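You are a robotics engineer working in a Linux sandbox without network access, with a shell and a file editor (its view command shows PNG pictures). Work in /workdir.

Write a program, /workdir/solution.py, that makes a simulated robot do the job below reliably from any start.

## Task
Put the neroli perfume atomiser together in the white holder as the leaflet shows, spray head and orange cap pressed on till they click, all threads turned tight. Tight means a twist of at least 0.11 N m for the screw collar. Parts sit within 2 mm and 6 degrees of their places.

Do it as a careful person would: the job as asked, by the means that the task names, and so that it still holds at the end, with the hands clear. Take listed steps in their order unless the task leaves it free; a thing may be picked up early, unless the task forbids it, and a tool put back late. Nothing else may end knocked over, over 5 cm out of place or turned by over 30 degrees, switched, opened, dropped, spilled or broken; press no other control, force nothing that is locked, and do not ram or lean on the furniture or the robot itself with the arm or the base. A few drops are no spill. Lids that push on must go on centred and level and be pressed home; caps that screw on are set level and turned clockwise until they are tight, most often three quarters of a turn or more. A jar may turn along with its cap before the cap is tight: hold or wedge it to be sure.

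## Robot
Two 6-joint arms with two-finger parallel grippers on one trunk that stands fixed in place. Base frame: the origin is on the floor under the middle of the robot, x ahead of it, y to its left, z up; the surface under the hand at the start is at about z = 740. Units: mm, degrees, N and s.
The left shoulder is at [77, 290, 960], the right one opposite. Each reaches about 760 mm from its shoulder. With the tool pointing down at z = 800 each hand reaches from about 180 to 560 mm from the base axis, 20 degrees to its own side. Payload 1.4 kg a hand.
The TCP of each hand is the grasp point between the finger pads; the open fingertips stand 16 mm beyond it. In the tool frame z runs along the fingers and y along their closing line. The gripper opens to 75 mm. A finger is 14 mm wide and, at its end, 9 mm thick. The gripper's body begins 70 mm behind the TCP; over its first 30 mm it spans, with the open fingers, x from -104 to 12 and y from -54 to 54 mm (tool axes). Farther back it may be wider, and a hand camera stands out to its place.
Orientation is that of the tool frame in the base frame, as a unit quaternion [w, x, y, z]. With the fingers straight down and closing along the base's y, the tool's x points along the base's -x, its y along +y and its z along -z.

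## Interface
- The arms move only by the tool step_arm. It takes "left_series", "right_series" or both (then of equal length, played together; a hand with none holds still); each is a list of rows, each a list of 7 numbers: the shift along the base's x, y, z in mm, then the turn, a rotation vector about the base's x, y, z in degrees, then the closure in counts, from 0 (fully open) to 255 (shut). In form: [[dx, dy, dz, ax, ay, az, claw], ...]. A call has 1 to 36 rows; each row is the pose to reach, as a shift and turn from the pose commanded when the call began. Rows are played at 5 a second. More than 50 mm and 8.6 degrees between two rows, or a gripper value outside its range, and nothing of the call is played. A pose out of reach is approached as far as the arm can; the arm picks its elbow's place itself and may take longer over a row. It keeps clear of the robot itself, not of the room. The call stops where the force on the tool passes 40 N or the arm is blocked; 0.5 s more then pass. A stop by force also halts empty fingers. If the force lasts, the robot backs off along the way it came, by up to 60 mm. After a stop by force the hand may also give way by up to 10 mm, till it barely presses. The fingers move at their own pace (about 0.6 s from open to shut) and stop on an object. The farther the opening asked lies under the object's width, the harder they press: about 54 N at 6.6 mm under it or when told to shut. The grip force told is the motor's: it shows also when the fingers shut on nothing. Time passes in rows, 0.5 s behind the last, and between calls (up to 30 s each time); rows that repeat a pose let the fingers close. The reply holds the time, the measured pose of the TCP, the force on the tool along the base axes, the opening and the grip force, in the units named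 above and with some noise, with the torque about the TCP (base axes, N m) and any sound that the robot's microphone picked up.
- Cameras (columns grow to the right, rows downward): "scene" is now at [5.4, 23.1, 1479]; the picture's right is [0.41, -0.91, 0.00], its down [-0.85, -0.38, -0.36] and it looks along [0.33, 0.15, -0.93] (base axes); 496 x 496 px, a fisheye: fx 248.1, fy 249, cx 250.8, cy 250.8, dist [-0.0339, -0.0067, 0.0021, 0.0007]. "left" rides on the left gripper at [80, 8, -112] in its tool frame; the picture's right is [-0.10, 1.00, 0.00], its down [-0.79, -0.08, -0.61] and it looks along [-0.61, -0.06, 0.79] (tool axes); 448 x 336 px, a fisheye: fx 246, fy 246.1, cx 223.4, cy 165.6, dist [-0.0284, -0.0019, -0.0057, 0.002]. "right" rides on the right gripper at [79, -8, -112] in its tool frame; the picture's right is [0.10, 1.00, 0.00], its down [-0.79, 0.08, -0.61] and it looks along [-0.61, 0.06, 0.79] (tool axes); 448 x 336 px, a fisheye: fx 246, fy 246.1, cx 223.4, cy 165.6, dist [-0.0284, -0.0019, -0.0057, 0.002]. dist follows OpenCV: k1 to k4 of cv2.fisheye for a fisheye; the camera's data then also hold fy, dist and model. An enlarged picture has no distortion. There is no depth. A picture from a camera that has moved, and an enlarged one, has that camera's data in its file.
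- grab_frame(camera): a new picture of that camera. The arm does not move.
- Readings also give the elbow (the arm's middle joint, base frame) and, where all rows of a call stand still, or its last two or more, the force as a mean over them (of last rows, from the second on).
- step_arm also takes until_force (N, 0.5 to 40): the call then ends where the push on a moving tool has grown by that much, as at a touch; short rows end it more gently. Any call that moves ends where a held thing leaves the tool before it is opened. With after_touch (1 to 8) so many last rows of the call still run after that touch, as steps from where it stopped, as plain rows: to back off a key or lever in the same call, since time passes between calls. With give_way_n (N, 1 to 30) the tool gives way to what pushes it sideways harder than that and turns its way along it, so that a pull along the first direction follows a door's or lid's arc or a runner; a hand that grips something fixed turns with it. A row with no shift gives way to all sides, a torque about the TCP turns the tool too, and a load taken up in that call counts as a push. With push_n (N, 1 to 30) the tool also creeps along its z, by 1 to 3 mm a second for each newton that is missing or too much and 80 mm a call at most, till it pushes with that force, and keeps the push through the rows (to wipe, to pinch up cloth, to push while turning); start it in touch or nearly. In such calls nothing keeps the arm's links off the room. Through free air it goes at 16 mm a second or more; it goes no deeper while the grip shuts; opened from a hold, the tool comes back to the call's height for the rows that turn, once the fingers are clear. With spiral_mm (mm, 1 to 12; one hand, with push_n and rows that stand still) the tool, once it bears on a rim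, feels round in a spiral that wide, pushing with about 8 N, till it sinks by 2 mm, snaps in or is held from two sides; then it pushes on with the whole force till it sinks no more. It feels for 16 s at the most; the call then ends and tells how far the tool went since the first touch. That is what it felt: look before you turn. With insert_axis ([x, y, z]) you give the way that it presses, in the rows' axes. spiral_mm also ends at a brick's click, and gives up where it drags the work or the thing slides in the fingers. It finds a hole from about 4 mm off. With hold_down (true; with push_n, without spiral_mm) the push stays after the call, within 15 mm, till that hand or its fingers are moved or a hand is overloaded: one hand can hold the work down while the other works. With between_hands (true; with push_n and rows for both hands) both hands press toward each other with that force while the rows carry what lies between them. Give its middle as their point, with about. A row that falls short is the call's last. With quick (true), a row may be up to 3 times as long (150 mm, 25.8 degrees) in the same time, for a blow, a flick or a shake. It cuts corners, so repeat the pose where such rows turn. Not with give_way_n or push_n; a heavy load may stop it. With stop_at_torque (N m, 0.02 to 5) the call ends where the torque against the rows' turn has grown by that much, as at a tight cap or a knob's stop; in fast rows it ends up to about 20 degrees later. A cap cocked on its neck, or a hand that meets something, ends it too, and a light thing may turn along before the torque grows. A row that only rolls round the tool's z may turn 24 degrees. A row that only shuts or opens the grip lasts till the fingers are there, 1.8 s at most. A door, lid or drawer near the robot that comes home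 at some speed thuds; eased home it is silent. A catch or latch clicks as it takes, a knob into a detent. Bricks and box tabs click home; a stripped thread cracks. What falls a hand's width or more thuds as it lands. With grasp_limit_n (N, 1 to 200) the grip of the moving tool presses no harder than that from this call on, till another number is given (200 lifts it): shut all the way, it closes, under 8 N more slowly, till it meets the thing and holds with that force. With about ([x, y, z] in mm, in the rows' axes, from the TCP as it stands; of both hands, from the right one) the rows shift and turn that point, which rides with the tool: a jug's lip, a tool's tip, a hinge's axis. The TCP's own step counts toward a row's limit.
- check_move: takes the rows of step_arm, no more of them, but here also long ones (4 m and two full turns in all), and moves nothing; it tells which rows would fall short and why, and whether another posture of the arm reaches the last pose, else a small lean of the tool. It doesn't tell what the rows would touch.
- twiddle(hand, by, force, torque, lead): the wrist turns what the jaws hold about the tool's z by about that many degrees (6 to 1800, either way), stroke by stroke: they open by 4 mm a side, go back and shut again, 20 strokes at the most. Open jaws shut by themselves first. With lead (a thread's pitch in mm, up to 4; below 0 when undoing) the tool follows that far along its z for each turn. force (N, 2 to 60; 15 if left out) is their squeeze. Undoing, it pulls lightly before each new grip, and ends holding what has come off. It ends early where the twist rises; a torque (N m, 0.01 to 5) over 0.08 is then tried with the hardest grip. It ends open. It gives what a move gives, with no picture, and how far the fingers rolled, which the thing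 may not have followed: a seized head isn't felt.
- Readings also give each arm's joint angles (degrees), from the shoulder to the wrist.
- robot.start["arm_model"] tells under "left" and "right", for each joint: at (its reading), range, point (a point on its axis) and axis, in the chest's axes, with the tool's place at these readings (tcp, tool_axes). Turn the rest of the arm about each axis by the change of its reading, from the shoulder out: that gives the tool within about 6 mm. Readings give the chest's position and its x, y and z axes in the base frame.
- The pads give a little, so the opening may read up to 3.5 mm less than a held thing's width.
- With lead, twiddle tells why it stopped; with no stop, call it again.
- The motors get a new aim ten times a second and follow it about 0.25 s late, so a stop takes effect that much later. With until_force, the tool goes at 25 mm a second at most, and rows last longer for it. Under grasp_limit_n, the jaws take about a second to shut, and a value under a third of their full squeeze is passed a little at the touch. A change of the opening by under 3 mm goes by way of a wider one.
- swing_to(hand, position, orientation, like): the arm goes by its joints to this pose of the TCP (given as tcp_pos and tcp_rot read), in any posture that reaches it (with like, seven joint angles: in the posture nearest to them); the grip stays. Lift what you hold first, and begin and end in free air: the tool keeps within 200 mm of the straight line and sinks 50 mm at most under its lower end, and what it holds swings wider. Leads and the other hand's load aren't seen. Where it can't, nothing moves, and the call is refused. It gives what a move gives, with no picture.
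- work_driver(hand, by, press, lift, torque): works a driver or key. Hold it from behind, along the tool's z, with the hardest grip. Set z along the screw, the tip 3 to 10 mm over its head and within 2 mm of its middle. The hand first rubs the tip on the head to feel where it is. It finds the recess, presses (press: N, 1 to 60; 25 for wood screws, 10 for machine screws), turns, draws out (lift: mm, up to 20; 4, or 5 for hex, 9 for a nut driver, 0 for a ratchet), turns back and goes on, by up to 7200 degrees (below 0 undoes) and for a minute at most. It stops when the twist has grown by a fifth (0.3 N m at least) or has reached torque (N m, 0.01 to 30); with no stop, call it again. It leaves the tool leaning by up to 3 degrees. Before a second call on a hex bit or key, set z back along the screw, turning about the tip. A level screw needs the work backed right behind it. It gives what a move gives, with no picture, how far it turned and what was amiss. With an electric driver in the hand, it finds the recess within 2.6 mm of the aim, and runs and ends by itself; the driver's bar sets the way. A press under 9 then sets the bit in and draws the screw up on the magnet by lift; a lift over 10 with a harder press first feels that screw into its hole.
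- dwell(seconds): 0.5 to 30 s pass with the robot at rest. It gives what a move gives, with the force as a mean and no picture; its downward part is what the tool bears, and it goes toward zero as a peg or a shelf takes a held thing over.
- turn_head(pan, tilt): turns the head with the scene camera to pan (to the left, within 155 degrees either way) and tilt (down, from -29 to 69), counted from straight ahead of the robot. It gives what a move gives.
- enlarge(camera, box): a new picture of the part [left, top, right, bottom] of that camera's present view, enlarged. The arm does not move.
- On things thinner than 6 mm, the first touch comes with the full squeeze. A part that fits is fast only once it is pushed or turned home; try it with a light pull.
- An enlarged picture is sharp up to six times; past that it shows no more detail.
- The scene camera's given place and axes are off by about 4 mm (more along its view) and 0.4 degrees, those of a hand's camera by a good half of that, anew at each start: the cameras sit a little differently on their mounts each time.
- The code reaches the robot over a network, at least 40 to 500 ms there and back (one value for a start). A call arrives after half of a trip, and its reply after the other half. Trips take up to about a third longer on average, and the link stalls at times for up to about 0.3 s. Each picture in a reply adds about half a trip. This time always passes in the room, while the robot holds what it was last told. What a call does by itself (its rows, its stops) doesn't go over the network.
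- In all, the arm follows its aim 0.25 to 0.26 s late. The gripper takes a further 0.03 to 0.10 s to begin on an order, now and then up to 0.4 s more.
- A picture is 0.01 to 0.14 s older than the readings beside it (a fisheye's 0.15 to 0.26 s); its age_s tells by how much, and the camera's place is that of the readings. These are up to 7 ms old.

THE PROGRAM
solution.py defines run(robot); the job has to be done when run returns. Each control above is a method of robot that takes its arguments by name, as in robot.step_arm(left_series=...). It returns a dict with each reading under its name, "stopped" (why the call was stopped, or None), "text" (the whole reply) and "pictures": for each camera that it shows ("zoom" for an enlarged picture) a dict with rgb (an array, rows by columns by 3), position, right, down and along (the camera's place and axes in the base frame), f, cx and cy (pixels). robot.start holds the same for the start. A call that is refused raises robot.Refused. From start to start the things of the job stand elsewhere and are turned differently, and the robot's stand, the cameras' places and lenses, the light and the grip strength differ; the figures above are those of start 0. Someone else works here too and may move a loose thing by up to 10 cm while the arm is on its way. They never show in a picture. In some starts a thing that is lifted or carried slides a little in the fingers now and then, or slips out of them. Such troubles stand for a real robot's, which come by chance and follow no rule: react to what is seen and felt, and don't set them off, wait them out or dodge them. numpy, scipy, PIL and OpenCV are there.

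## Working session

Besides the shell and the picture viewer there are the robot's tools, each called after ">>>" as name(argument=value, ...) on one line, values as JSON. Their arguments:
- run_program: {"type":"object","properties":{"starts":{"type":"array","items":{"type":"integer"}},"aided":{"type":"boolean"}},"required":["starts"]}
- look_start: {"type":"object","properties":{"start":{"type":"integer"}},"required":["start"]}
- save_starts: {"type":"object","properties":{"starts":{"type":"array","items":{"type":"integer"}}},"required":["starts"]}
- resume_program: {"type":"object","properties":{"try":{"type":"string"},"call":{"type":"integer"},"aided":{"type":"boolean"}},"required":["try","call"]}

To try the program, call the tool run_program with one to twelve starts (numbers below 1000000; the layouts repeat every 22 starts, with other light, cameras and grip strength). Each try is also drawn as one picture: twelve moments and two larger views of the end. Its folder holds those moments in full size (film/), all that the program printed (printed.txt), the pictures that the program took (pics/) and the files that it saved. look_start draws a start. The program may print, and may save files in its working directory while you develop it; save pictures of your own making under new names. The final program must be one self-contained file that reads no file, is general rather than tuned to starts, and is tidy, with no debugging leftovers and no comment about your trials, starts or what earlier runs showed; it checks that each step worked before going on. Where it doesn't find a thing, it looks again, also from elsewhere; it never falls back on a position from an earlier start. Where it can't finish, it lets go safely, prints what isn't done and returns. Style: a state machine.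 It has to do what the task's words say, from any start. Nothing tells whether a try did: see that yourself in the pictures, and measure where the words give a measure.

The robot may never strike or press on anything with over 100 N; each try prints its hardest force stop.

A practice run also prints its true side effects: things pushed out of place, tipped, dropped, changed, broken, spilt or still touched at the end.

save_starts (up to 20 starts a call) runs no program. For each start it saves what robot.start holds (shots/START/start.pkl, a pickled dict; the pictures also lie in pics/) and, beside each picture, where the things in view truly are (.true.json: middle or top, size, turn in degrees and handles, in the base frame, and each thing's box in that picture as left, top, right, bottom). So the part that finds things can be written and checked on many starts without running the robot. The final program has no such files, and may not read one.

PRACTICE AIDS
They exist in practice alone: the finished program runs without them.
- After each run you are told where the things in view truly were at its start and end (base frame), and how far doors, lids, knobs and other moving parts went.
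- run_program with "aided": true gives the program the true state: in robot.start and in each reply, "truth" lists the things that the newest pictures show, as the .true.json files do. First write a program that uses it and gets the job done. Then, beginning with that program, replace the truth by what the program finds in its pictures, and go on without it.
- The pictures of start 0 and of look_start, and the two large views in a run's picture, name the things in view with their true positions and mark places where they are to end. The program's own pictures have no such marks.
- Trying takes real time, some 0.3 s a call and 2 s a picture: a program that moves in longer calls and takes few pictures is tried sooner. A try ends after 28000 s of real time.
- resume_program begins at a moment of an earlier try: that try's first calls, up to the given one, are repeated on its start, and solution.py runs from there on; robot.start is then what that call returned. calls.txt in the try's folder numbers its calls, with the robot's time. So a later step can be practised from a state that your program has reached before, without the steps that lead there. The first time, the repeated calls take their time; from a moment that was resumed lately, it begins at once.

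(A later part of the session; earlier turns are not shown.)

```bash
cd /workdir && cat src/d_parts.py src/e_survey.py
```

```text
# ---------------------------------------------------------------- the things, measured in mm

def hull_planes(points):
    return np.unique(ConvexHull(points).equations.round(6), axis=0)


def label_lines(half_width, y, low, high):
    x = np.copysign(half_width, y)
    corners = [(x, y, low), (-x, y, low), (-x, y, high), (x, y, high)]
    return [(corners[k], corners[(k + 1) % 4]) for k in range(4)]


class Thing:
    """A thing's shape, its origin's height over the table, and its half size and span of heights from there."""

    def __init__(self, name, shape, foot, half_size, span, period=None):
        self.name, self.shape, self.foot = name, shape, foot
        self.half_size, self.span, self.period = half_size, span, period
        self.middle = Z * np.mean(span)

    def corners(self):
        x, y = self.half_size
        if self.period:
            outline = [(x, y), (-x, y), (-x, -y), (x, -y)]
        else:
            outline = [(x * np.cos(a), x * np.sin(a)) for a in np.radians(np.arange(0, 360, 30))]
        return np.array([(u, v, z) for z in self.span for u, v in outline])

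    def levels(self, place):
        """The heights of its lowest and its highest point."""
        heights = carry(place, self.corners())[:, 2]
        return heights.min(), heights.max()

    def resting(self, rotation, spot, level=TABLE_Z):
        """Its pose, turned like this, with its middle over the spot and its lowest point on that level."""
        place = pose(np.r_[spot[:2], 0] - rotation @ self.middle, rotation)
        return raised(place, level - self.levels(place)[0])


class Part(Thing):
    """A thing to be fitted.

    The fingertips grip it tip_height over its origin, with its axis pad_depth behind them; when it has fallen over,
    they grip it at hold along its axis. The other heights are those of its origin over the holder: where it clears
    the work, where it enters a close fit, under which it has entered that, and where it sits.
    """

    def __init__(self, *thing, grip_width, tip_height, pad_depth, hold, squeeze, clear, entry, caught, seat):
        super().__init__(*thing)
        self.grip_width, self.tip_height, self.pad_depth = grip_width, tip_height, pad_depth
        self.hold, self.squeeze = hold, squeeze
        self.clear, self.entry, self.caught, self.seat = clear, entry, caught, seat


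HOLDER = Thing("white holder", Shape(
    lines=rectangle(42, 34.1, 0) + rectangle(24.5, 17.4, 0) + posts(42, 34.1, -27.4, 0) + rectangle(42, 34.1, -27.4),
    boxes=[((-42, -34.1, -27.4), (42, 34.1, 0)), ((-64, -11, -27.4), (64, 11, -23.4))]), 27.4, (42, 34), (-27.4, 0), 180)
STAND = Thing("pump stand", Shape(
    lines=rectangle(32, 16, 82) + rectangle(32, 16, 72) + rectangle(32, 32, 4),
    boxes=[((-32, -16, 72), (32, 16, 82)), ((-30, -15, 0), (-24, 15, 82)), ((24, -15, 0), (30, 15, 82))]),
    0, (32, 32), (0, 82), 180)
FLASK = Part("flask", Shape(
    borders=label_lines(15.3, -15.1, 29.6, 52.5) + label_lines(15.3, 15.1, 29.6, 52.5),
    rounded=[((-22.1, -15, -1.1), (22.1, 15, 66), 3.7)], rings=[(80.9, 8.5), (80.9, 6.7)], walls=[(67, 80, 8.65)],
    boxes=[((-20.8, -13.7, 0.3), (20.8, 13.7, 64.7)), ((-18, -15, 4), (18, 15, 61))], drums=[(64, 80.9, 8.45)]),
    0, (22, 15), (0, 81), 180,
    grip_width=44, tip_height=33, pad_depth=14, hold=42, squeeze=35, clear=0, entry=0, caught=-17, seat=-20)
PUMP = Part("pump", Shape(
    rings=[(0.6, 8), (12.4, 5.85), (18.5, 1.75), (-69, 1.2)],
    walls=[(1.5, 12, 6.05), (13, 18.3, 1.95), (-14, -1, 4.7), (-68, -23, 1.2)],
    drums=[(0.5, 0.6, 8), (0, 12.4, 5.85), (0, 18.5, 1.75), (-15, 0, 4.7), (-69, 0, 1.2)]), 82, (8, 8), (-69, 19),
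    grip_width=12, tip_height=4.5, pad_depth=4.5, hold=9, squeeze=30, clear=130, entry=78, caught=64, seat=61)
COLLAR = Part("collar", Shape(
    rings=[(0, 14.2), (1.5, 14.2), (15.4, 11.6), (15.4, 6.6)], walls=[(2, 15.4, 11.6)],
    drums=[(0, 1.5, 14.2), (0, 15.4, 11.6)]), 0, (14, 14), (0, 15.4),
    grip_width=23, tip_height=6.5, pad_depth=4.5, hold=10, squeeze=28, clear=80, entry=66, caught=61, seat=51)
HEAD = Part("spray head", Shape(
    rings=[(0, 7.1), (13.6, 6.85)], walls=[(0, 13, 7.1)], drums=[(0, 13.6, 6.85), (0, 13, 7.1)]), 0, (7, 7), (0, 14),
    grip_width=14, tip_height=4, pad_depth=5, hold=10, squeeze=40, clear=80, entry=80, caught=81, seat=75)
CAP = Part("orange cap", Shape(
    rings=[(0, 15.05), (0, 12.3), (42.9, 14.7)], walls=[(0, 42, 15.05)], drums=[(0, 42.9, 14.7), (0, 42, 15.05)]),
    0, (15, 15), (0, 43.2),
    grip_width=30, tip_height=18, pad_depth=12, hold=25, squeeze=40, clear=89, entry=66.5, caught=60, seat=52.5)
PARTS = [FLASK, PUMP, COLLAR, HEAD, CAP]

# A finger in the tool frame, by levels: z, its far edge's x, its thickness. Its near edge runs straight.
FINGER_LEVELS = [(16.0, -7.7, 3.2), (-11.4, -32.4, 8.0), (-33.1, -52.0, 17.1), (-62.0, -100.0, 28.0)]
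FINGER_NEAR_X, FINGER_TIP_Z = 5.7, 16.0


def finger_solid(sign):
    corners = [[(x, sign * y, z) for x in (far, FINGER_NEAR_X) for y in (0.4, thick)] for z, far, thick in FINGER_LEVELS]
    return Shape(hulls=[hull_planes(a + b) for a, b in zip(corners, corners[1:])])


FINGER_SOLIDS = {sign: finger_solid(sign) for sign in (-1, 1)}
PALM = Shape(boxes=[((-104, -54, -100), (12, 54, -62))])


def finger_outline(width):
    """The outline of the open fingers as the hand's camera sees it."""
    lines = []
    for sign in (-1, 1):
        def at(x, out, z):
            return x, sign * (width / 2 + out), z
        lines += [(at(5.67, 3.46, 14.48), at(5.67, 8.05, -11.43)), (at(5.67, 8.05, -11.43), at(5.67, 17.12, -33.14)),
                  (at(5.67, 1.00, 15.98), at(5.67, 2.85, 15.98)), (at(4.65, 0.48, 15.98), at(-7.74, 0.48, 15.98)),
                  (at(-9.59, 0.48, 13.93), at(-44.61, 2.51, -24.98))]
    return Shape(lines=lines)


@functools.lru_cache(maxsize=None)
def hand_points(width):
    """Points on the outside of the fingers, the palm and the camera, in the tool frame."""
    points = []
    heights, far_edges, thicknesses = np.array(FINGER_LEVELS[::-1]).T
    for z in np.r_[np.arange(16, -33, -4), np.arange(-35, -63, -3)]:
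        far, thick = np.interp(z, heights, far_edges), max(np.interp(z, heights, thicknesses), 5)
        for x in np.linspace(far, FINGER_NEAR_X, int((FINGER_NEAR_X - far) / 14) + 2):
            points += [(x, sign * (width / 2 + out), z) for sign in (-1, 1) for out in (0, thick)]
    points += [(x, y, z) for x in np.linspace(-104, 12, 8) for y in np.linspace(-54, 54, 8) for z in (-68, -98)]
    points += [(x, 0, -118) for x in (20, 35, 50, 65)]
    points += [(x, y, z) for x, z in ((70, -120), (88, -106), (102, -124)) for y in (-20, -7, 7, 20)]
    return np.array(points, float)


# ---------------------------------------------------------------- finding things on the table

CELL = 2.0
GRID = np.dstack(np.meshgrid(np.arange(140, 900, CELL), np.arange(-820, 820, CELL), indexing="ij"))


def cell_of(points):
    cells = np.round((np.asarray(points)[..., :2] - GRID[0, 0]) / CELL).astype(int)
    return np.clip(cells, 0, np.array(GRID.shape[:2]) - 1)


def disc(radius):
    size = 2 * int(round(radius)) + 1
    return cv2.getStructuringElement(cv2.MORPH_ELLIPSE, (size, size))


def colour_classes(picture):
    """Masks of the colours that matter, judged against the wood of the table in the same picture."""
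    logs = np.log(picture.smooth + 4)
    red, yellow, light = logs[..., 0] - logs[..., 1], logs[..., 1] - logs[..., 2], logs.mean(axis=2)
    woody = (red + yellow > 0.2) & (red < 0.3) & (yellow < 0.5)
    if woody.mean() < 0.02:
        woody = np.ones_like(woody)
    red, yellow = red - np.median(red[woody]), yellow - np.median(yellow[woody])
    wood = (red + yellow > -0.28) & (red < 0.1) & (yellow < 0.2) & (light > np.median(light[woody]) - 0.9)
    weight = wood.astype(np.float32) + 1e-3
    light = light - cv2.blur(light * weight, (151, 151)) / cv2.blur(weight, (151, 151))
    neutral = (red + yellow < -0.3) & (red > -0.3)
    return {"wood": wood & (light > -0.75),
            HOLDER: neutral & (light > -0.1),
            PUMP: neutral & (light > -0.15),
            STAND: neutral & (light < -0.25),
            FLASK: (red > 0.08) & (red < 0.42) & (yellow > -0.25) & (yellow < 0.15) & (light > -1.0),
            COLLAR: (yellow > 0.2) & (yellow > 1.6 * red),
            HEAD: (light < -0.8) & (red < 0.15),
            CAP: (red > 0.27) & (yellow > 0.08) & (yellow < 0.6)}


def silhouette(picture, points):
    """The mask that these base-frame points enclose in the picture."""
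    mask = np.zeros((picture.height, picture.width), np.uint8)
    pixels = np.clip(picture.pixels_of(points), -4000, 4000)
    return cv2.fillConvexPoly(mask, cv2.convexHull(pixels.round().astype(np.int32)), 1)


def nearness(spots, around):
    """How likely a part is to lie there, when it is expected somewhere round a point."""
    return np.clip((620 - np.linalg.norm(spots - around[:2], axis=-1)) / 320, 0, 1)


class Survey:
    """Wide pictures of the table, laid onto a grid of it."""

    # For each thing: the height of its colour's middle, the radius it fills, and the ring around that is free of it.
    BLOBS = {HOLDER: (27, 34, 60, 76), FLASK: (42, 18, 42, 56), PUMP: (90, 5, 12, 17),
             COLLAR: (9, 12, 22, 30), HEAD: (7, 6, 13, 19), CAP: (22, 14, 32, 42)}

    def __init__(self, pictures):
        self.pictures = pictures
        self.classes = [colour_classes(picture) for picture in pictures]
        self.laid = {}

    def lay(self, masks, z):
        """Mean of the pictures' masks on the level z, and where any picture shows that level."""
        total, seen = np.zeros((2, *GRID.shape[:2]), np.float32)
        for picture, mask in zip(self.pictures, masks):
            corners = GRID[[0, -1, -1, 0], [0, 0, -1, -1]].mean(axis=0) + 100 * np.array([(0, 0), (1, 0), (1, 1), (0, 1)])
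            rays = carry(inverse(picture.pose), np.c_[corners, np.full(4, z)])
            lens = np.array([[picture.focal[0], 0, picture.centre[0]], [0, picture.focal[1], picture.centre[1]], Z])
            warp = lens @ np.linalg.lstsq(np.c_[((corners - GRID[0, 0]) / CELL)[:, ::-1], np.ones(4)], rays, rcond=None)[0].T
            both = cv2.warpPerspective(np.dstack([mask, np.ones_like(mask)]).astype(np.float32), warp, GRID.shape[1::-1],
                                       flags=cv2.INTER_LINEAR | cv2.WARP_INVERSE_MAP)
            total, seen = total + both[..., 0], seen + both[..., 1]
        return total / np.maximum(seen, 1e-3), seen > 0.5

    def share(self, colour, z, inner, outer):
        """How much of the ring between two radii around each cell has this colour."""
        ring = disc(outer / CELL).astype(np.float32)
        if inner:
            hole = disc(inner / CELL)
            ring -= np.pad(hole, (len(ring) - len(hole)) // 2)
        if (colour, z) not in self.laid:
            self.laid[colour, z] = self.lay([masks[colour] for masks in self.classes], z)[0]
        return cv2.filter2D(self.laid[colour, z], -1, ring / ring.sum())

    def candidates(self, thing, around=None, fallen=False, count=4):
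        """Places where the colours suit the thing, the likeliest first."""
        height, radius, inner, outer = self.BLOBS[thing]
        z = TABLE_Z + (min(height, thing.half_size[1] + 5) if fallen else height)
        score = self.share(thing, z, 0, radius) * np.clip(1 - 1.7 * self.share(thing, z, inner, outer), 0, 1)
        if thing is PUMP and not fallen:
            score *= np.clip(2 * self.share(STAND, z, inner, outer), 0, 1)
        score *= np.clip(5 * self.share("wood", z, inner, 80 if thing is PUMP else outer + 15), 0, 1)
        score *= np.min([np.linalg.norm(GRID - arm_base(side)[:2], axis=2) for side in SIDES], axis=0) < 790
        if around is not None:
            score *= nearness(GRID, around)
        score = cv2.GaussianBlur(score, (0, 0), max(radius / 4 / CELL, 0.7))
        peaks = np.argwhere((score == maximum_filter(score, int(2 * inner / CELL))) & (score > 0.08))
        peaks = peaks[np.argsort(-score[peaks[:, 0], peaks[:, 1]])[:count]]
        return [np.r_[GRID[row, column], z] for row, column in peaks]

    def heights(self, known, hands):
        """A map of how high other things than the known ones may stand, by how much of the wood they hide."""
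        blocks = [carry(place, block) for thing, place in known.items() for block in blocks_of(thing)]
        blocks += [block for hand in hands for block in arm_blocks(hand.side, hand.reading)]
        masks = []
        for picture, classes in zip(self.pictures, self.classes):
            mask = (~classes["wood"]).astype(np.uint8)
            for points in blocks:
                mask[cv2.dilate(silhouette(picture, points), disc(4)) > 0] = 0
            masks.append(cv2.morphologyEx(cv2.morphologyEx(mask, cv2.MORPH_CLOSE, disc(2)), cv2.MORPH_OPEN, disc(3)))
        heights = np.full(GRID.shape[:2], TABLE_Z, np.float32)
        standing = np.ones(GRID.shape[:2], bool)
        for z in TABLE_Z + np.arange(0, 115, 6):
            standing &= self.lay(masks, z)[0] > 0.5
            heights[standing] = z + 6
        heights[standing] = TABLE_Z + 300
        wood = cv2.morphologyEx((self.share("wood", TABLE_Z, 0, 20) > 0.9).astype(np.uint8), cv2.MORPH_OPEN, disc(8))
        table = cv2.fillConvexPoly(np.zeros_like(wood), cv2.convexHull(cv2.findNonZero(wood)), 1)
        heights[(table == 0) & (np.linalg.norm(GRID, axis=2) < 550)] = TABLE_Z
        heights[(GRID[..., 0] < PLATE_FRONT) & (np.abs(GRID[..., 1]) < PLATE_HALF_WIDTH)] = PLATE_TOP
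        return heights

    def bare_spots(self):
        """Spots of the table with nothing but wood round them."""
        return GRID[::20, ::20][self.share("wood", TABLE_Z, 0, 45)[::20, ::20] > 0.97]


def blocks_of(thing):
    """Convex blocks that hold the thing, as their corners."""
    def block(x, y, low, high):
        return np.array([(u, v, z) for u in (-x, x) for v in (-y, y) for z in (low, high)])
    extra = {HOLDER: [block(64, 11, -27.4, -21)], STAND: [block(32, 32, 0, 5), block(32, 16, 0, 82)]}
    return extra.get(thing, []) + ([] if thing is STAND else [thing.corners()])


def doubt_of(place, *sigmas):
    """The covariance, in a thing's own axes, of shifts along and turns about the base's axes."""
    back = np.kron(np.eye(2), place[:3, :3].T)
    return back @ variances(*sigmas) @ back.T


def upright_turns(thing):
    return [turn(Z * yaw) for yaw in (np.arange(0, thing.period, 5) if thing.period else [0])]


def fallen_turns(part):
    """The ways in which a part can lie on its side or stand on its head."""
    sides = [turn(Z * yaw) @ turn(Y * 90) @ turn(Z * roll)
             for yaw in range(0, 180 if part in (HEAD, CAP) else 360, 10) for roll in ((0, 90) if part.period else (0,))]
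    return sides + ([turn(Y * 180)] if part is COLLAR else [])


def on_ray(picture, thing, rotation, point, known):
    """The thing at rest on the table or the holder, turned like this, with its middle seen at this point."""
    eye, height = picture.pose[:3, 3], carry(thing.resting(rotation, point, 0), thing.middle)[2]
    for level in ([known[HOLDER][2, 3]] if HOLDER in known and lies(pose(0 * Z, rotation)) else []) + [TABLE_Z]:
        spot = eye + (point - eye) * (level + height - eye[2]) / (point[2] - eye[2])
        if level == TABLE_Z or (np.abs(carry(inverse(known[HOLDER]), spot)[:2]) < HOLDER.half_size).all():
            return thing.resting(rotation, spot, level)


def colour_share(picture, colours, thing, place):
    """How much of the thing's colour hereabouts lies within its outline."""
    corners = thing.corners()
    outline = silhouette(picture, carry(place, corners)) > 0
    nearby = silhouette(picture, carry(place, corners + 8 * np.sign(corners - thing.middle))) > 0
    return (colours & outline).sum() / max((colours & nearby).sum(), 0.15 * outline.sum(), 1)


def right_way_round(picture, part, place):
    """The cap's pose, turned end for end if the end in view says so: its open end shows a dark hole."""
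    eye = carry(inverse(place), picture.pose[:3, 3]) - part.middle
    if part is not CAP or abs(eye[2]) - part.middle[2] < 0.1 * np.linalg.norm(eye):
        return place
    end, across = part.middle * (1 + np.sign(eye[2])), unit(np.cross(eye, Z))
    hole, rim = (np.median(picture.sample(picture.smooth[..., 0], picture.pixels_of(carry(place, end + np.outer(steps, across)))[None]))
                 for steps in (np.linspace(-8, 8, 9), np.array([-14.0, -13.6, -13.2, 13.2, 13.6, 14.0])))
    return place if (hole < 0.75 * rim) == (eye[2] < 0) else place @ about(part.middle, turn(Y * 180))


def locate(picture, thing, middle, known, window=12.0, fallen=False):
    """Fit the thing, at rest near the blob's middle; its base-frame pose and how sure that is."""
    to_camera, eye = inverse(picture.pose), picture.pose[:3, 3]
    blockers = [(other.shape, to_camera @ place, 1.0) for other, place in known.items() if other is not thing]
    if fallen:
        guesses = [on_ray(picture, thing, rotation, middle, known) for rotation in fallen_turns(thing)]
    else:
        guesses = [pose((*middle[:2], TABLE_Z + thing.foot), rotation) for rotation in upright_turns(thing)]
    colours = colour_classes(picture)[thing]
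    best = (None, 0.0)
    for frame in search_shape(picture, thing.shape, [to_camera @ guess for guess in guesses], window, blockers, count=8):
        guess = min(guesses, key=lambda other: np.abs((to_camera @ other - frame)[:3, :3]).sum())
        lean = 6 if lies(guess) else 0.4
        prior = near(to_camera @ guess, doubt_of(guess, 30, 30, 8, lean, lean, 15))
        fit = fit_shape([picture], thing.shape, frame, prior, blockers, (4, 3, 2, 2))
        place = picture.pose @ fit.frame
        worth = fit.support * (1.0 if thing in (PUMP, STAND) and not fallen else colour_share(picture, colours, thing, place))
        if worth > best[1]:
            if not fallen:
                place = upright(place[:3, 3], heading(place[:3, 0]))
            ray = unit(place[:3, 3] - eye)
            best = (pose(ray * (thing.levels(guess)[0] - thing.levels(place)[0]) / ray[2]) @ place, worth)
    return best


def locate_part(picture, part, middle, known, fallen):
    """The poses of the part and of the stand it hangs in, if any, and how sure they are."""
    window = 22 if part in (FLASK, PUMP) else 12
    options = [({}, 0.0)]
    if part is PUMP:
        stand, stand_worth = locate(picture, STAND, middle, known)
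        if stand_worth > 0.5:
            place, worth = locate(picture, PUMP, stand[:3, 3], {**known, STAND: stand}, 2)
            options.append(({STAND: stand, PUMP: place}, min(stand_worth, worth)))
        middle = carry(on_ray(picture, part, turn(Y * 90), middle, known), part.middle)
    for toppled in [False] * (part is not PUMP) + [True] * fallen:
        spot = carry(on_ray(picture, part, np.eye(3), middle, known), part.middle) if part is not PUMP else middle
        place, worth = locate(picture, part, spot, known, window * (2 if part is PUMP else 1), toppled)
        if place is not None:
            options.append(({part: right_way_round(picture, part, place) if fallen else place}, worth))
    return max(options, key=lambda option: option[1])


class Lookout:
    """The camera in the robot's head."""

    def __init__(self, robot):
        self.robot, self.lens = robot, Picture(robot.start["pictures"]["scene"])

    def face(self, point):
        tilt = np.degrees(np.arctan2(1485 - point[2], np.hypot(*point[:2]) - 25))
        self.robot.turn_head(pan=float(heading(point)), tilt=float(min(tilt, 68)))

    def picture(self, offset, half):
        middle = np.clip(self.lens.centre + offset, half, self.lens.width - half)
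        box = [int(value) for value in (*(middle - half), *(middle + half))]
        picture = Picture(self.robot.enlarge(camera="scene", box=box)["pictures"]["zoom"])
        self.lens.pose = picture.pose
        return picture

    def close_up(self, point):
        return self.picture(self.lens.pixels_of(point) - self.lens.centre, 42)

    def find_holder(self):
        pictures = []
        for pan in (-40, 40, 0):
            self.robot.turn_head(pan=pan, tilt=56)
            pictures.append(self.picture(0, 85))
        best = (None, 0.55)
        for middle in Survey(pictures).candidates(HOLDER, count=6):
            self.face(middle)
            best = max(best, locate(self.picture(0, 42), HOLDER, middle, {}, 16), key=lambda found: found[1])
            if best[1] > 0.7:
                break
        return best[0]

    def overview(self):
        return Survey([self.picture(np.array([right, down]), 62) for right in (-58, 58) for down in (-58, 58)])
```

```bash
cd /workdir && cat src/f_hand.py
```

```text
# ---------------------------------------------------------------- a hand: where it truly is, its moves, its camera

class Trouble(Exception):
    """A step did not come out as it should."""


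class Hopeless(Exception):
    """The job can't be finished."""


def claw_for(width):
    return float(np.clip(255 * (1 - width / 75), 0, 255))


def way_between(side, start, end, shares):
    """Poses on a way that sweeps round the arm's base and keeps the wrist's roll inside its range."""
    base = arm_base(side)
    parts = []
    for tool in (start, end):
        bearing = heading(tool[:3, 3] - base)
        yaw = wrap(heading(tool[:3, 1]) - 90 - bearing)
        parts.append((np.r_[turn(-Z * bearing) @ (tool[:3, 3] - base), bearing, yaw], turn(-Z * (bearing + yaw)) @ tool[:3, :3]))
    (first, first_rest), (last, last_rest) = parts
    rest = turn_vector(last_rest @ first_rest.T)
    poses = []
    for share in shares:
        *place, bearing, yaw = first + share * (last - first)
        poses.append(pose(base + turn(Z * bearing) @ place, turn(Z * (bearing + yaw)) @ turn(share * rest) @ first_rest))
    return poses


def gap_between(a, b):
    """Distance (mm) and angle (degrees) between two poses."""
    return np.linalg.norm(a[:3, 3] - b[:3, 3]), np.linalg.norm(turn_vector(a[:3, :3] @ b[:3, :3].T))


class Hand:
    """One arm. A Kalman filter, fed by its camera, tracks how far the tool lies from its readings."""

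    # Joint offsets, shift and turn of the arm's base, shift and turn of the tool, and errors that come and go.
    SIGMAS = np.r_[[1.3] * 3, [2.2] * 3, 9, 9, 3, 0.4, 0.4, 0.8, [1.5] * 3, [0.4] * 3, [1.2] * 3, [0.3] * 3]
    # By how many degrees each joint trails its command.
    FRICTION = np.array([0.17, 0.32, 0.24, 0.2, 0.1, 0.12])
    # The torque (N m) that a joint gives for each degree it trails.
    STIFFNESS = np.radians([80, 80, 80, 10, 10, 10])

    def __init__(self, robot, side):
        self.robot, self.side = robot, side
        self.errors, self.spread = np.zeros(24), variances(*self.SIGMAS)
        self.reading = self.held = self.grip = self.held_width = None
        self.clicked = False
        self.note(robot.start)
        self.command, self.claw, self.push = self.reading, 0.0, 0.0
        self.sag, self.drag = np.zeros(6), np.zeros(6)
        self.lens = Picture(robot.start["pictures"][side])
        self.given_mount = self.mount = inverse(self.reading) @ self.lens.pose
        self.calibrated = self.anchored = False
        self.shunned = []

    @property
    def holding(self):
        return self.held is not None and self.grip_force > 2 and abs(self.width - self.held_width) < 2.5

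    def note(self, reply):
        w, x, y, z = reply[self.side + "_tcp_rot"]
        self.moved_to(pose(reply[self.side + "_tcp_pos"], Rotation.from_quat([x, y, z, w]).as_matrix()))
        self.width, self.grip_force = reply[self.side + "_width"], reply[self.side + "_grip_force"]
        self.force = np.array(reply[self.side + "_contact_force"], float)
        self.torque = np.array(reply[self.side + "_torque"], float)
        self.clicked |= any(sound in reply.get("text", "") for sound in ("heard: snap", "heard: click"))
        return reply

    def moved_to(self, reading):
        if self.reading is not None:
            distance, angle = gap_between(reading, self.reading)
            keep = np.r_[np.ones(18), np.full(6, np.exp(-(distance + 3 * angle) / 120))]
            self.errors = keep * self.errors
            self.spread = self.spread * np.outer(keep, keep) + np.diag((1 - keep ** 2) * self.SIGMAS ** 2)
        self.reading = reading

    def effects(self, reading):
        """The shift and turn of the tool, in the base's axes, that each error causes."""
        lever = adjoint(pose(reading[:3, 3] - arm_base(self.side)))
        return np.c_[joint_effects(self.side, reading), lever, np.kron(np.eye(2), reading[:3, :3]), np.eye(6)]

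    @property
    def tool(self):
        error = self.effects(self.reading) @ self.errors
        return pose(self.reading[:3, 3] + error[:3], turn(error[3:]) @ self.reading[:3, :3])

    def reading_at(self, tool):
        reading = tool
        for _ in range(3):
            error = self.effects(reading) @ self.errors
            reading = pose(tool[:3, 3] - error[:3], turn(-error[3:]) @ tool[:3, :3])
        return reading

    def step(self, rows, **options):
        return self.note(self.robot.step_arm(**{self.side + "_series": np.array(rows).tolist()}, **options))

    def play(self, readings, push=None, **options):
        """Go through these poses, given as the readings would tell them.

        Each joint's command leads by its sag, its friction and what makes the tool push down by so many newtons.
        Without a push the hand is in free air, and its sag is learnt from where it comes to rest.
        """
        start, last, commands = self.command, self.reading, []
        pushes = np.interp(np.arange(len(readings)), [-1, min(3, len(readings) - 1)], [self.push, push or 0])
        for goal, self.push in zip(readings, pushes):
            joints = joint_effects(self.side, goal)
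            share = np.clip(joint_turns(joints, last, goal) / 0.2, -1, 1)
            self.drag, last = self.drag + np.abs(share) * (np.sign(share) * self.FRICTION - self.drag), goal
            load = -self.push * np.degrees(joints[2]) / 1000 / self.STIFFNESS
            self.command = with_joints_turned(self.side, goal, self.sag + self.drag + load)
            commands.append(self.command)
        distance, angle = gap_between(start, commands[0])
        commands[:0] = way_between(self.side, start, commands[0], np.linspace(0, 1, int(max(distance / 40, angle / 7)) + 2)[1:-1])
        try:
            reply = self.step([[*(command[:3, 3] - start[:3, 3]), *turn_vector(command[:3, :3] @ start[:3, :3].T), self.claw]
                               for command in commands], **options)
        except self.robot.Refused as refusal:
            self.command = start
            raise Trouble(f"a move was refused: {refusal}") from refusal
        if "commanded pose is now the measured one" in reply["text"]:
            self.command, self.push, self.drag = self.reading, 0.0, np.zeros(6)
        elif reply["stopped"] or "out of reach" in reply["text"]:
            self.command, self.push, self.drag = with_joints_turned(self.side, self.reading, self.sag), 0.0, np.zeros(6)
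        elif push is None and gap_between(self.reading, last)[0] > 30:
            raise Trouble(f"the {self.side} hand met something on its way")
        elif push is None:
            lag = self.drag + joint_turns(joints, self.reading, last)
            self.drag = np.clip(lag, -self.FRICTION, self.FRICTION)
            self.sag = np.clip(self.sag + 0.7 * (lag - self.drag), -2.5, 2.5)
        if self.held and not self.holding:
            raise Trouble(f"the {self.held.name} slipped in the fingers")
        return reply

    def follow(self, tools, **options):
        return self.play([self.reading_at(tool) for tool in tools], **options)

    def stay(self, push=None, **options):
        return self.play([self.reading] * (2 + int(abs(self.push - (push or 0)) / 3)), push, **options)

    def move(self, goal, pace=40.0, **options):
        """Move smoothly to a true pose, by at most pace mm a row."""
        end = self.reading_at(goal)
        probe = way_between(self.side, self.reading, end, np.linspace(0, 1, 7))
        steps = np.array([gap_between(a, b) for a, b in zip(probe, probe[1:])]).max(axis=0) * 6
        count = int(1.5 * max(steps[0] / pace, steps[1] / 7.0)) + 1
        shares = np.arange(1, count + 1) / count
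        readings = way_between(self.side, self.reading, end, shares ** 2 * (3 - 2 * shares))
        reply = self.play(readings[:24], **options)
        return reply if reply["stopped"] or count <= 24 else self.move(goal, pace, **options)

    def reach(self, goal, within=3.0, pace=40.0, tries=4):
        """Move through free air till the tool is so near the goal; its height counts half, and a degree as 1.5 mm."""
        for _ in range(tries):
            miss = np.linalg.norm((goal[:3, 3] - self.tool[:3, 3]) * (1, 1, 0.5))
            if max(miss, 1.5 * gap_between(goal, self.tool)[1]) < within:
                return
            reply = self.move(goal, pace)
            if reply["stopped"]:
                raise Trouble(f"the {self.side} hand was stopped on its way")

    def lower(self, goal, step=6.0, urge=0.0):
        """Go straight down to the goal in short steps that take out sideways errors; a stall is urged with so many N."""
        stalls = 0
        for _ in range(int((self.tool[2, 3] - goal[2, 3]) / step) + 9):
            above = self.tool[2, 3] - goal[2, 3]
            if above < 1.2:
                break
            reply = self.move(raised(goal, max(0, above - step)), pace=6, push=urge * stalls, until_force=12)
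            stalls = stalls + 1 if above - (self.tool[2, 3] - goal[2, 3]) < 0.25 * min(step, above) else 0
            if reply["stopped"] or stalls > 1:
                break

    def lift(self, height):
        """Go straight up, slowly at first."""
        start = self.tool
        for done in np.r_[np.arange(10, height - 5, 22), height]:
            self.move(raised(start, done), pace=8)

    def open(self, width):
        self.held = None
        if self.push:
            self.stay(push=0)
        self.claw = claw_for(width)
        self.step([[0] * 6 + [self.claw]] * 3)

    def shut(self, squeeze):
        self.claw = claw_for(0)
        for _ in range(4):
            self.step([[0] * 6 + [self.claw]] * 3, grasp_limit_n=squeeze)
            if self.grip_force > 0.5 * squeeze:
                break

    def picture(self, points, margin):
        """An enlarged picture around these points of the camera's frame, or None if they are out of view."""
        pixels = self.lens.project(points)
        size = np.array([self.lens.width, self.lens.height])
        spare = margin * self.lens.focal[0] / np.linalg.norm(points, axis=1).min()
        low, high = np.maximum(pixels.min(axis=0) - spare, 0), np.minimum(pixels.max(axis=0) + spare, size)
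        if (high - low).min() < 12:
            return None
        half = np.clip((high - low).max() / 2, 40, size.min() / 2)
        middle = np.clip((low + high) / 2, half, size - half)
        box = [int(value) for value in (*(middle - half), *(middle + half))]
        picture = Picture(self.robot.enlarge(camera=self.side, box=box)["pictures"]["zoom"])
        self.moved_to(picture.pose @ inverse(self.given_mount))
        return picture

    def close_up(self, point):
        """An enlarged picture round a point of the base frame, with the camera's true pose."""
        picture = self.picture(carry(inverse(self.tool @ self.mount), [point]), 70)
        if picture is not None:
            picture.pose = self.tool @ self.mount
        return picture

    def overview(self):
        pictures = [self.picture(np.array([(side, -0.7, 1), (0, 0.3, 1)]), 0) for side in (-1, 1)]
        for picture in pictures:
            picture.pose = self.tool @ self.mount
        return Survey(pictures)

    def calibrate(self):
        """Find the camera's true place on the hand from the outline of the open fingers."""
        outline, given = finger_outline(self.width), inverse(self.given_mount)
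        picture = self.picture(carry(given, np.array(outline.lines).reshape(-1, 3)), 3)
        frames = [given @ pose(depth * unit(self.given_mount[:3, 3])) for depth in (-6, -3, 0, 3, 6)]
        spread = adjoint(given) @ variances(2.5, 2.5, 2.5, 0.3, 0.3, 0.3) @ adjoint(given).T
        fits = [fit_shape([picture], outline, frame, near(given, spread), reaches=(5, 3, 2, 2))
                for frame in search_shape(picture, outline, frames, 8, count=2)]
        best = max(fits, key=lambda fit: fit.support)
        self.calibrated = best.support > 0.5
        if self.calibrated:
            self.mount = inverse(best.frame)

    def blockers(self, places, thing):
        """All that may hide the thing from the camera."""
        from_tool = inverse(self.mount)
        from_base = inverse(self.tool @ self.mount)
        found = [(FINGER_SOLIDS[sign], from_tool @ pose(Y * sign * self.width / 2), 1.0) for sign in (-1, 1)]
        found += [(other.shape, from_base @ place, 0.8) for other, place in places.items() if other not in (thing, self.held)]
        if self.held not in (None, thing):
            found.append((self.held.shape, from_tool @ self.grip, 1.0))
        return found

    def learn(self, slope, before, change, information):
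        """Update the filter from a fit that moved a thing by change, whose covariance was before."""
        gain = self.spread @ slope.T @ np.linalg.inv(before)
        after = np.linalg.inv(np.linalg.inv(before) + information)
        self.errors = self.errors + gain @ change
        self.spread = self.spread - gain @ (before - after) @ gain.T

    def look_at(self, thing, places, doubt, picture=None, least=0.45, fallen=False):
        """Fit a thing that stands near its known place, with that covariance; its place, or None if it isn't seen."""
        def expected():
            slope = -adjoint(pose(-self.tool[:3, 3]) @ places[thing]) @ self.effects(self.reading)
            before = slope @ self.spread @ slope.T + doubt
            return inverse(self.tool @ self.mount) @ places[thing], slope, before
        frame, slope, before = expected()
        window = float(np.clip(3 * np.sqrt(np.linalg.eigvalsh(before[:3, :3]).max()), 4, 55))
        picture = picture or self.picture(carry(frame, thing.corners()), window)
        if picture is None:
            return None
        frame, slope, before = expected()
        fit = best_fit(picture, thing, frame, before, window, self.blockers(places, thing))
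        if fit.support < least:
            return None
        self.learn(slope, before, twist_of(inverse(frame) @ fit.frame), fit.information)
        picture.pose = self.tool @ self.mount
        return right_way_round(picture, thing, picture.pose @ fit.frame) if fallen else picture.pose @ fit.frame

    def look_at_held(self, places, picture=None):
        """Measure how the held thing sits in the fingers, where it may have slid; whether it was seen there."""
        frame = inverse(self.mount) @ self.grip
        spread = adjoint(self.grip) @ variances(2.5, 0.8, 3, 1.2, 4, 1.2) @ adjoint(self.grip).T
        fits = []
        for scale in (1, 3):
            picture = picture or self.picture(carry(frame, self.held.corners()), 6 * scale)
            fits.append(best_fit(picture, self.held, frame, spread * scale ** 2, 7 * scale, self.blockers(places, self.held)))
            best, picture = max(fits, key=lambda fit: fit.support), None
            if best.support > 0.55:
                break
        if best.support > 0.45:
            self.grip = self.mount @ best.frame
        return best.support > 0.45


def best_fit(picture, thing, frame, spread, window, blockers):
    """Search for the thing around a pose with this covariance and fit it there; more widely if that goes badly."""
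    prior, fits = near(frame, spread), []
    shows = np.array([1, 1, bool(thing.period)])
    sizes, axes = np.linalg.eigh(spread[3:, 3:] * np.outer(shows, shows))
    for sigmas, count, reaches in ((2.5, 3, (6, 4, 3, 2, 2)), (4.5, 6, (12, 8, 5, 3, 2, 2))):
        steps = int(min(sigmas * np.sqrt(sizes[-1]), 90) / 3)
        frames = [frame @ about(thing.middle, turn(3 * step * axes[:, -1])) for step in range(-steps, steps + 1)]
        starts = [frame] + search_shape(picture, thing.shape, frames, window, blockers, count=count, blur=2.5)
        fits += [fit_shape([picture], thing.shape, start, prior, blockers, reaches) for start in starts]
        best = max(fits, key=lambda fit: fit.support - 0.005 * np.square(prior(fit.frame)).sum())
        if best.support > 0.62:
            break
    return best
```

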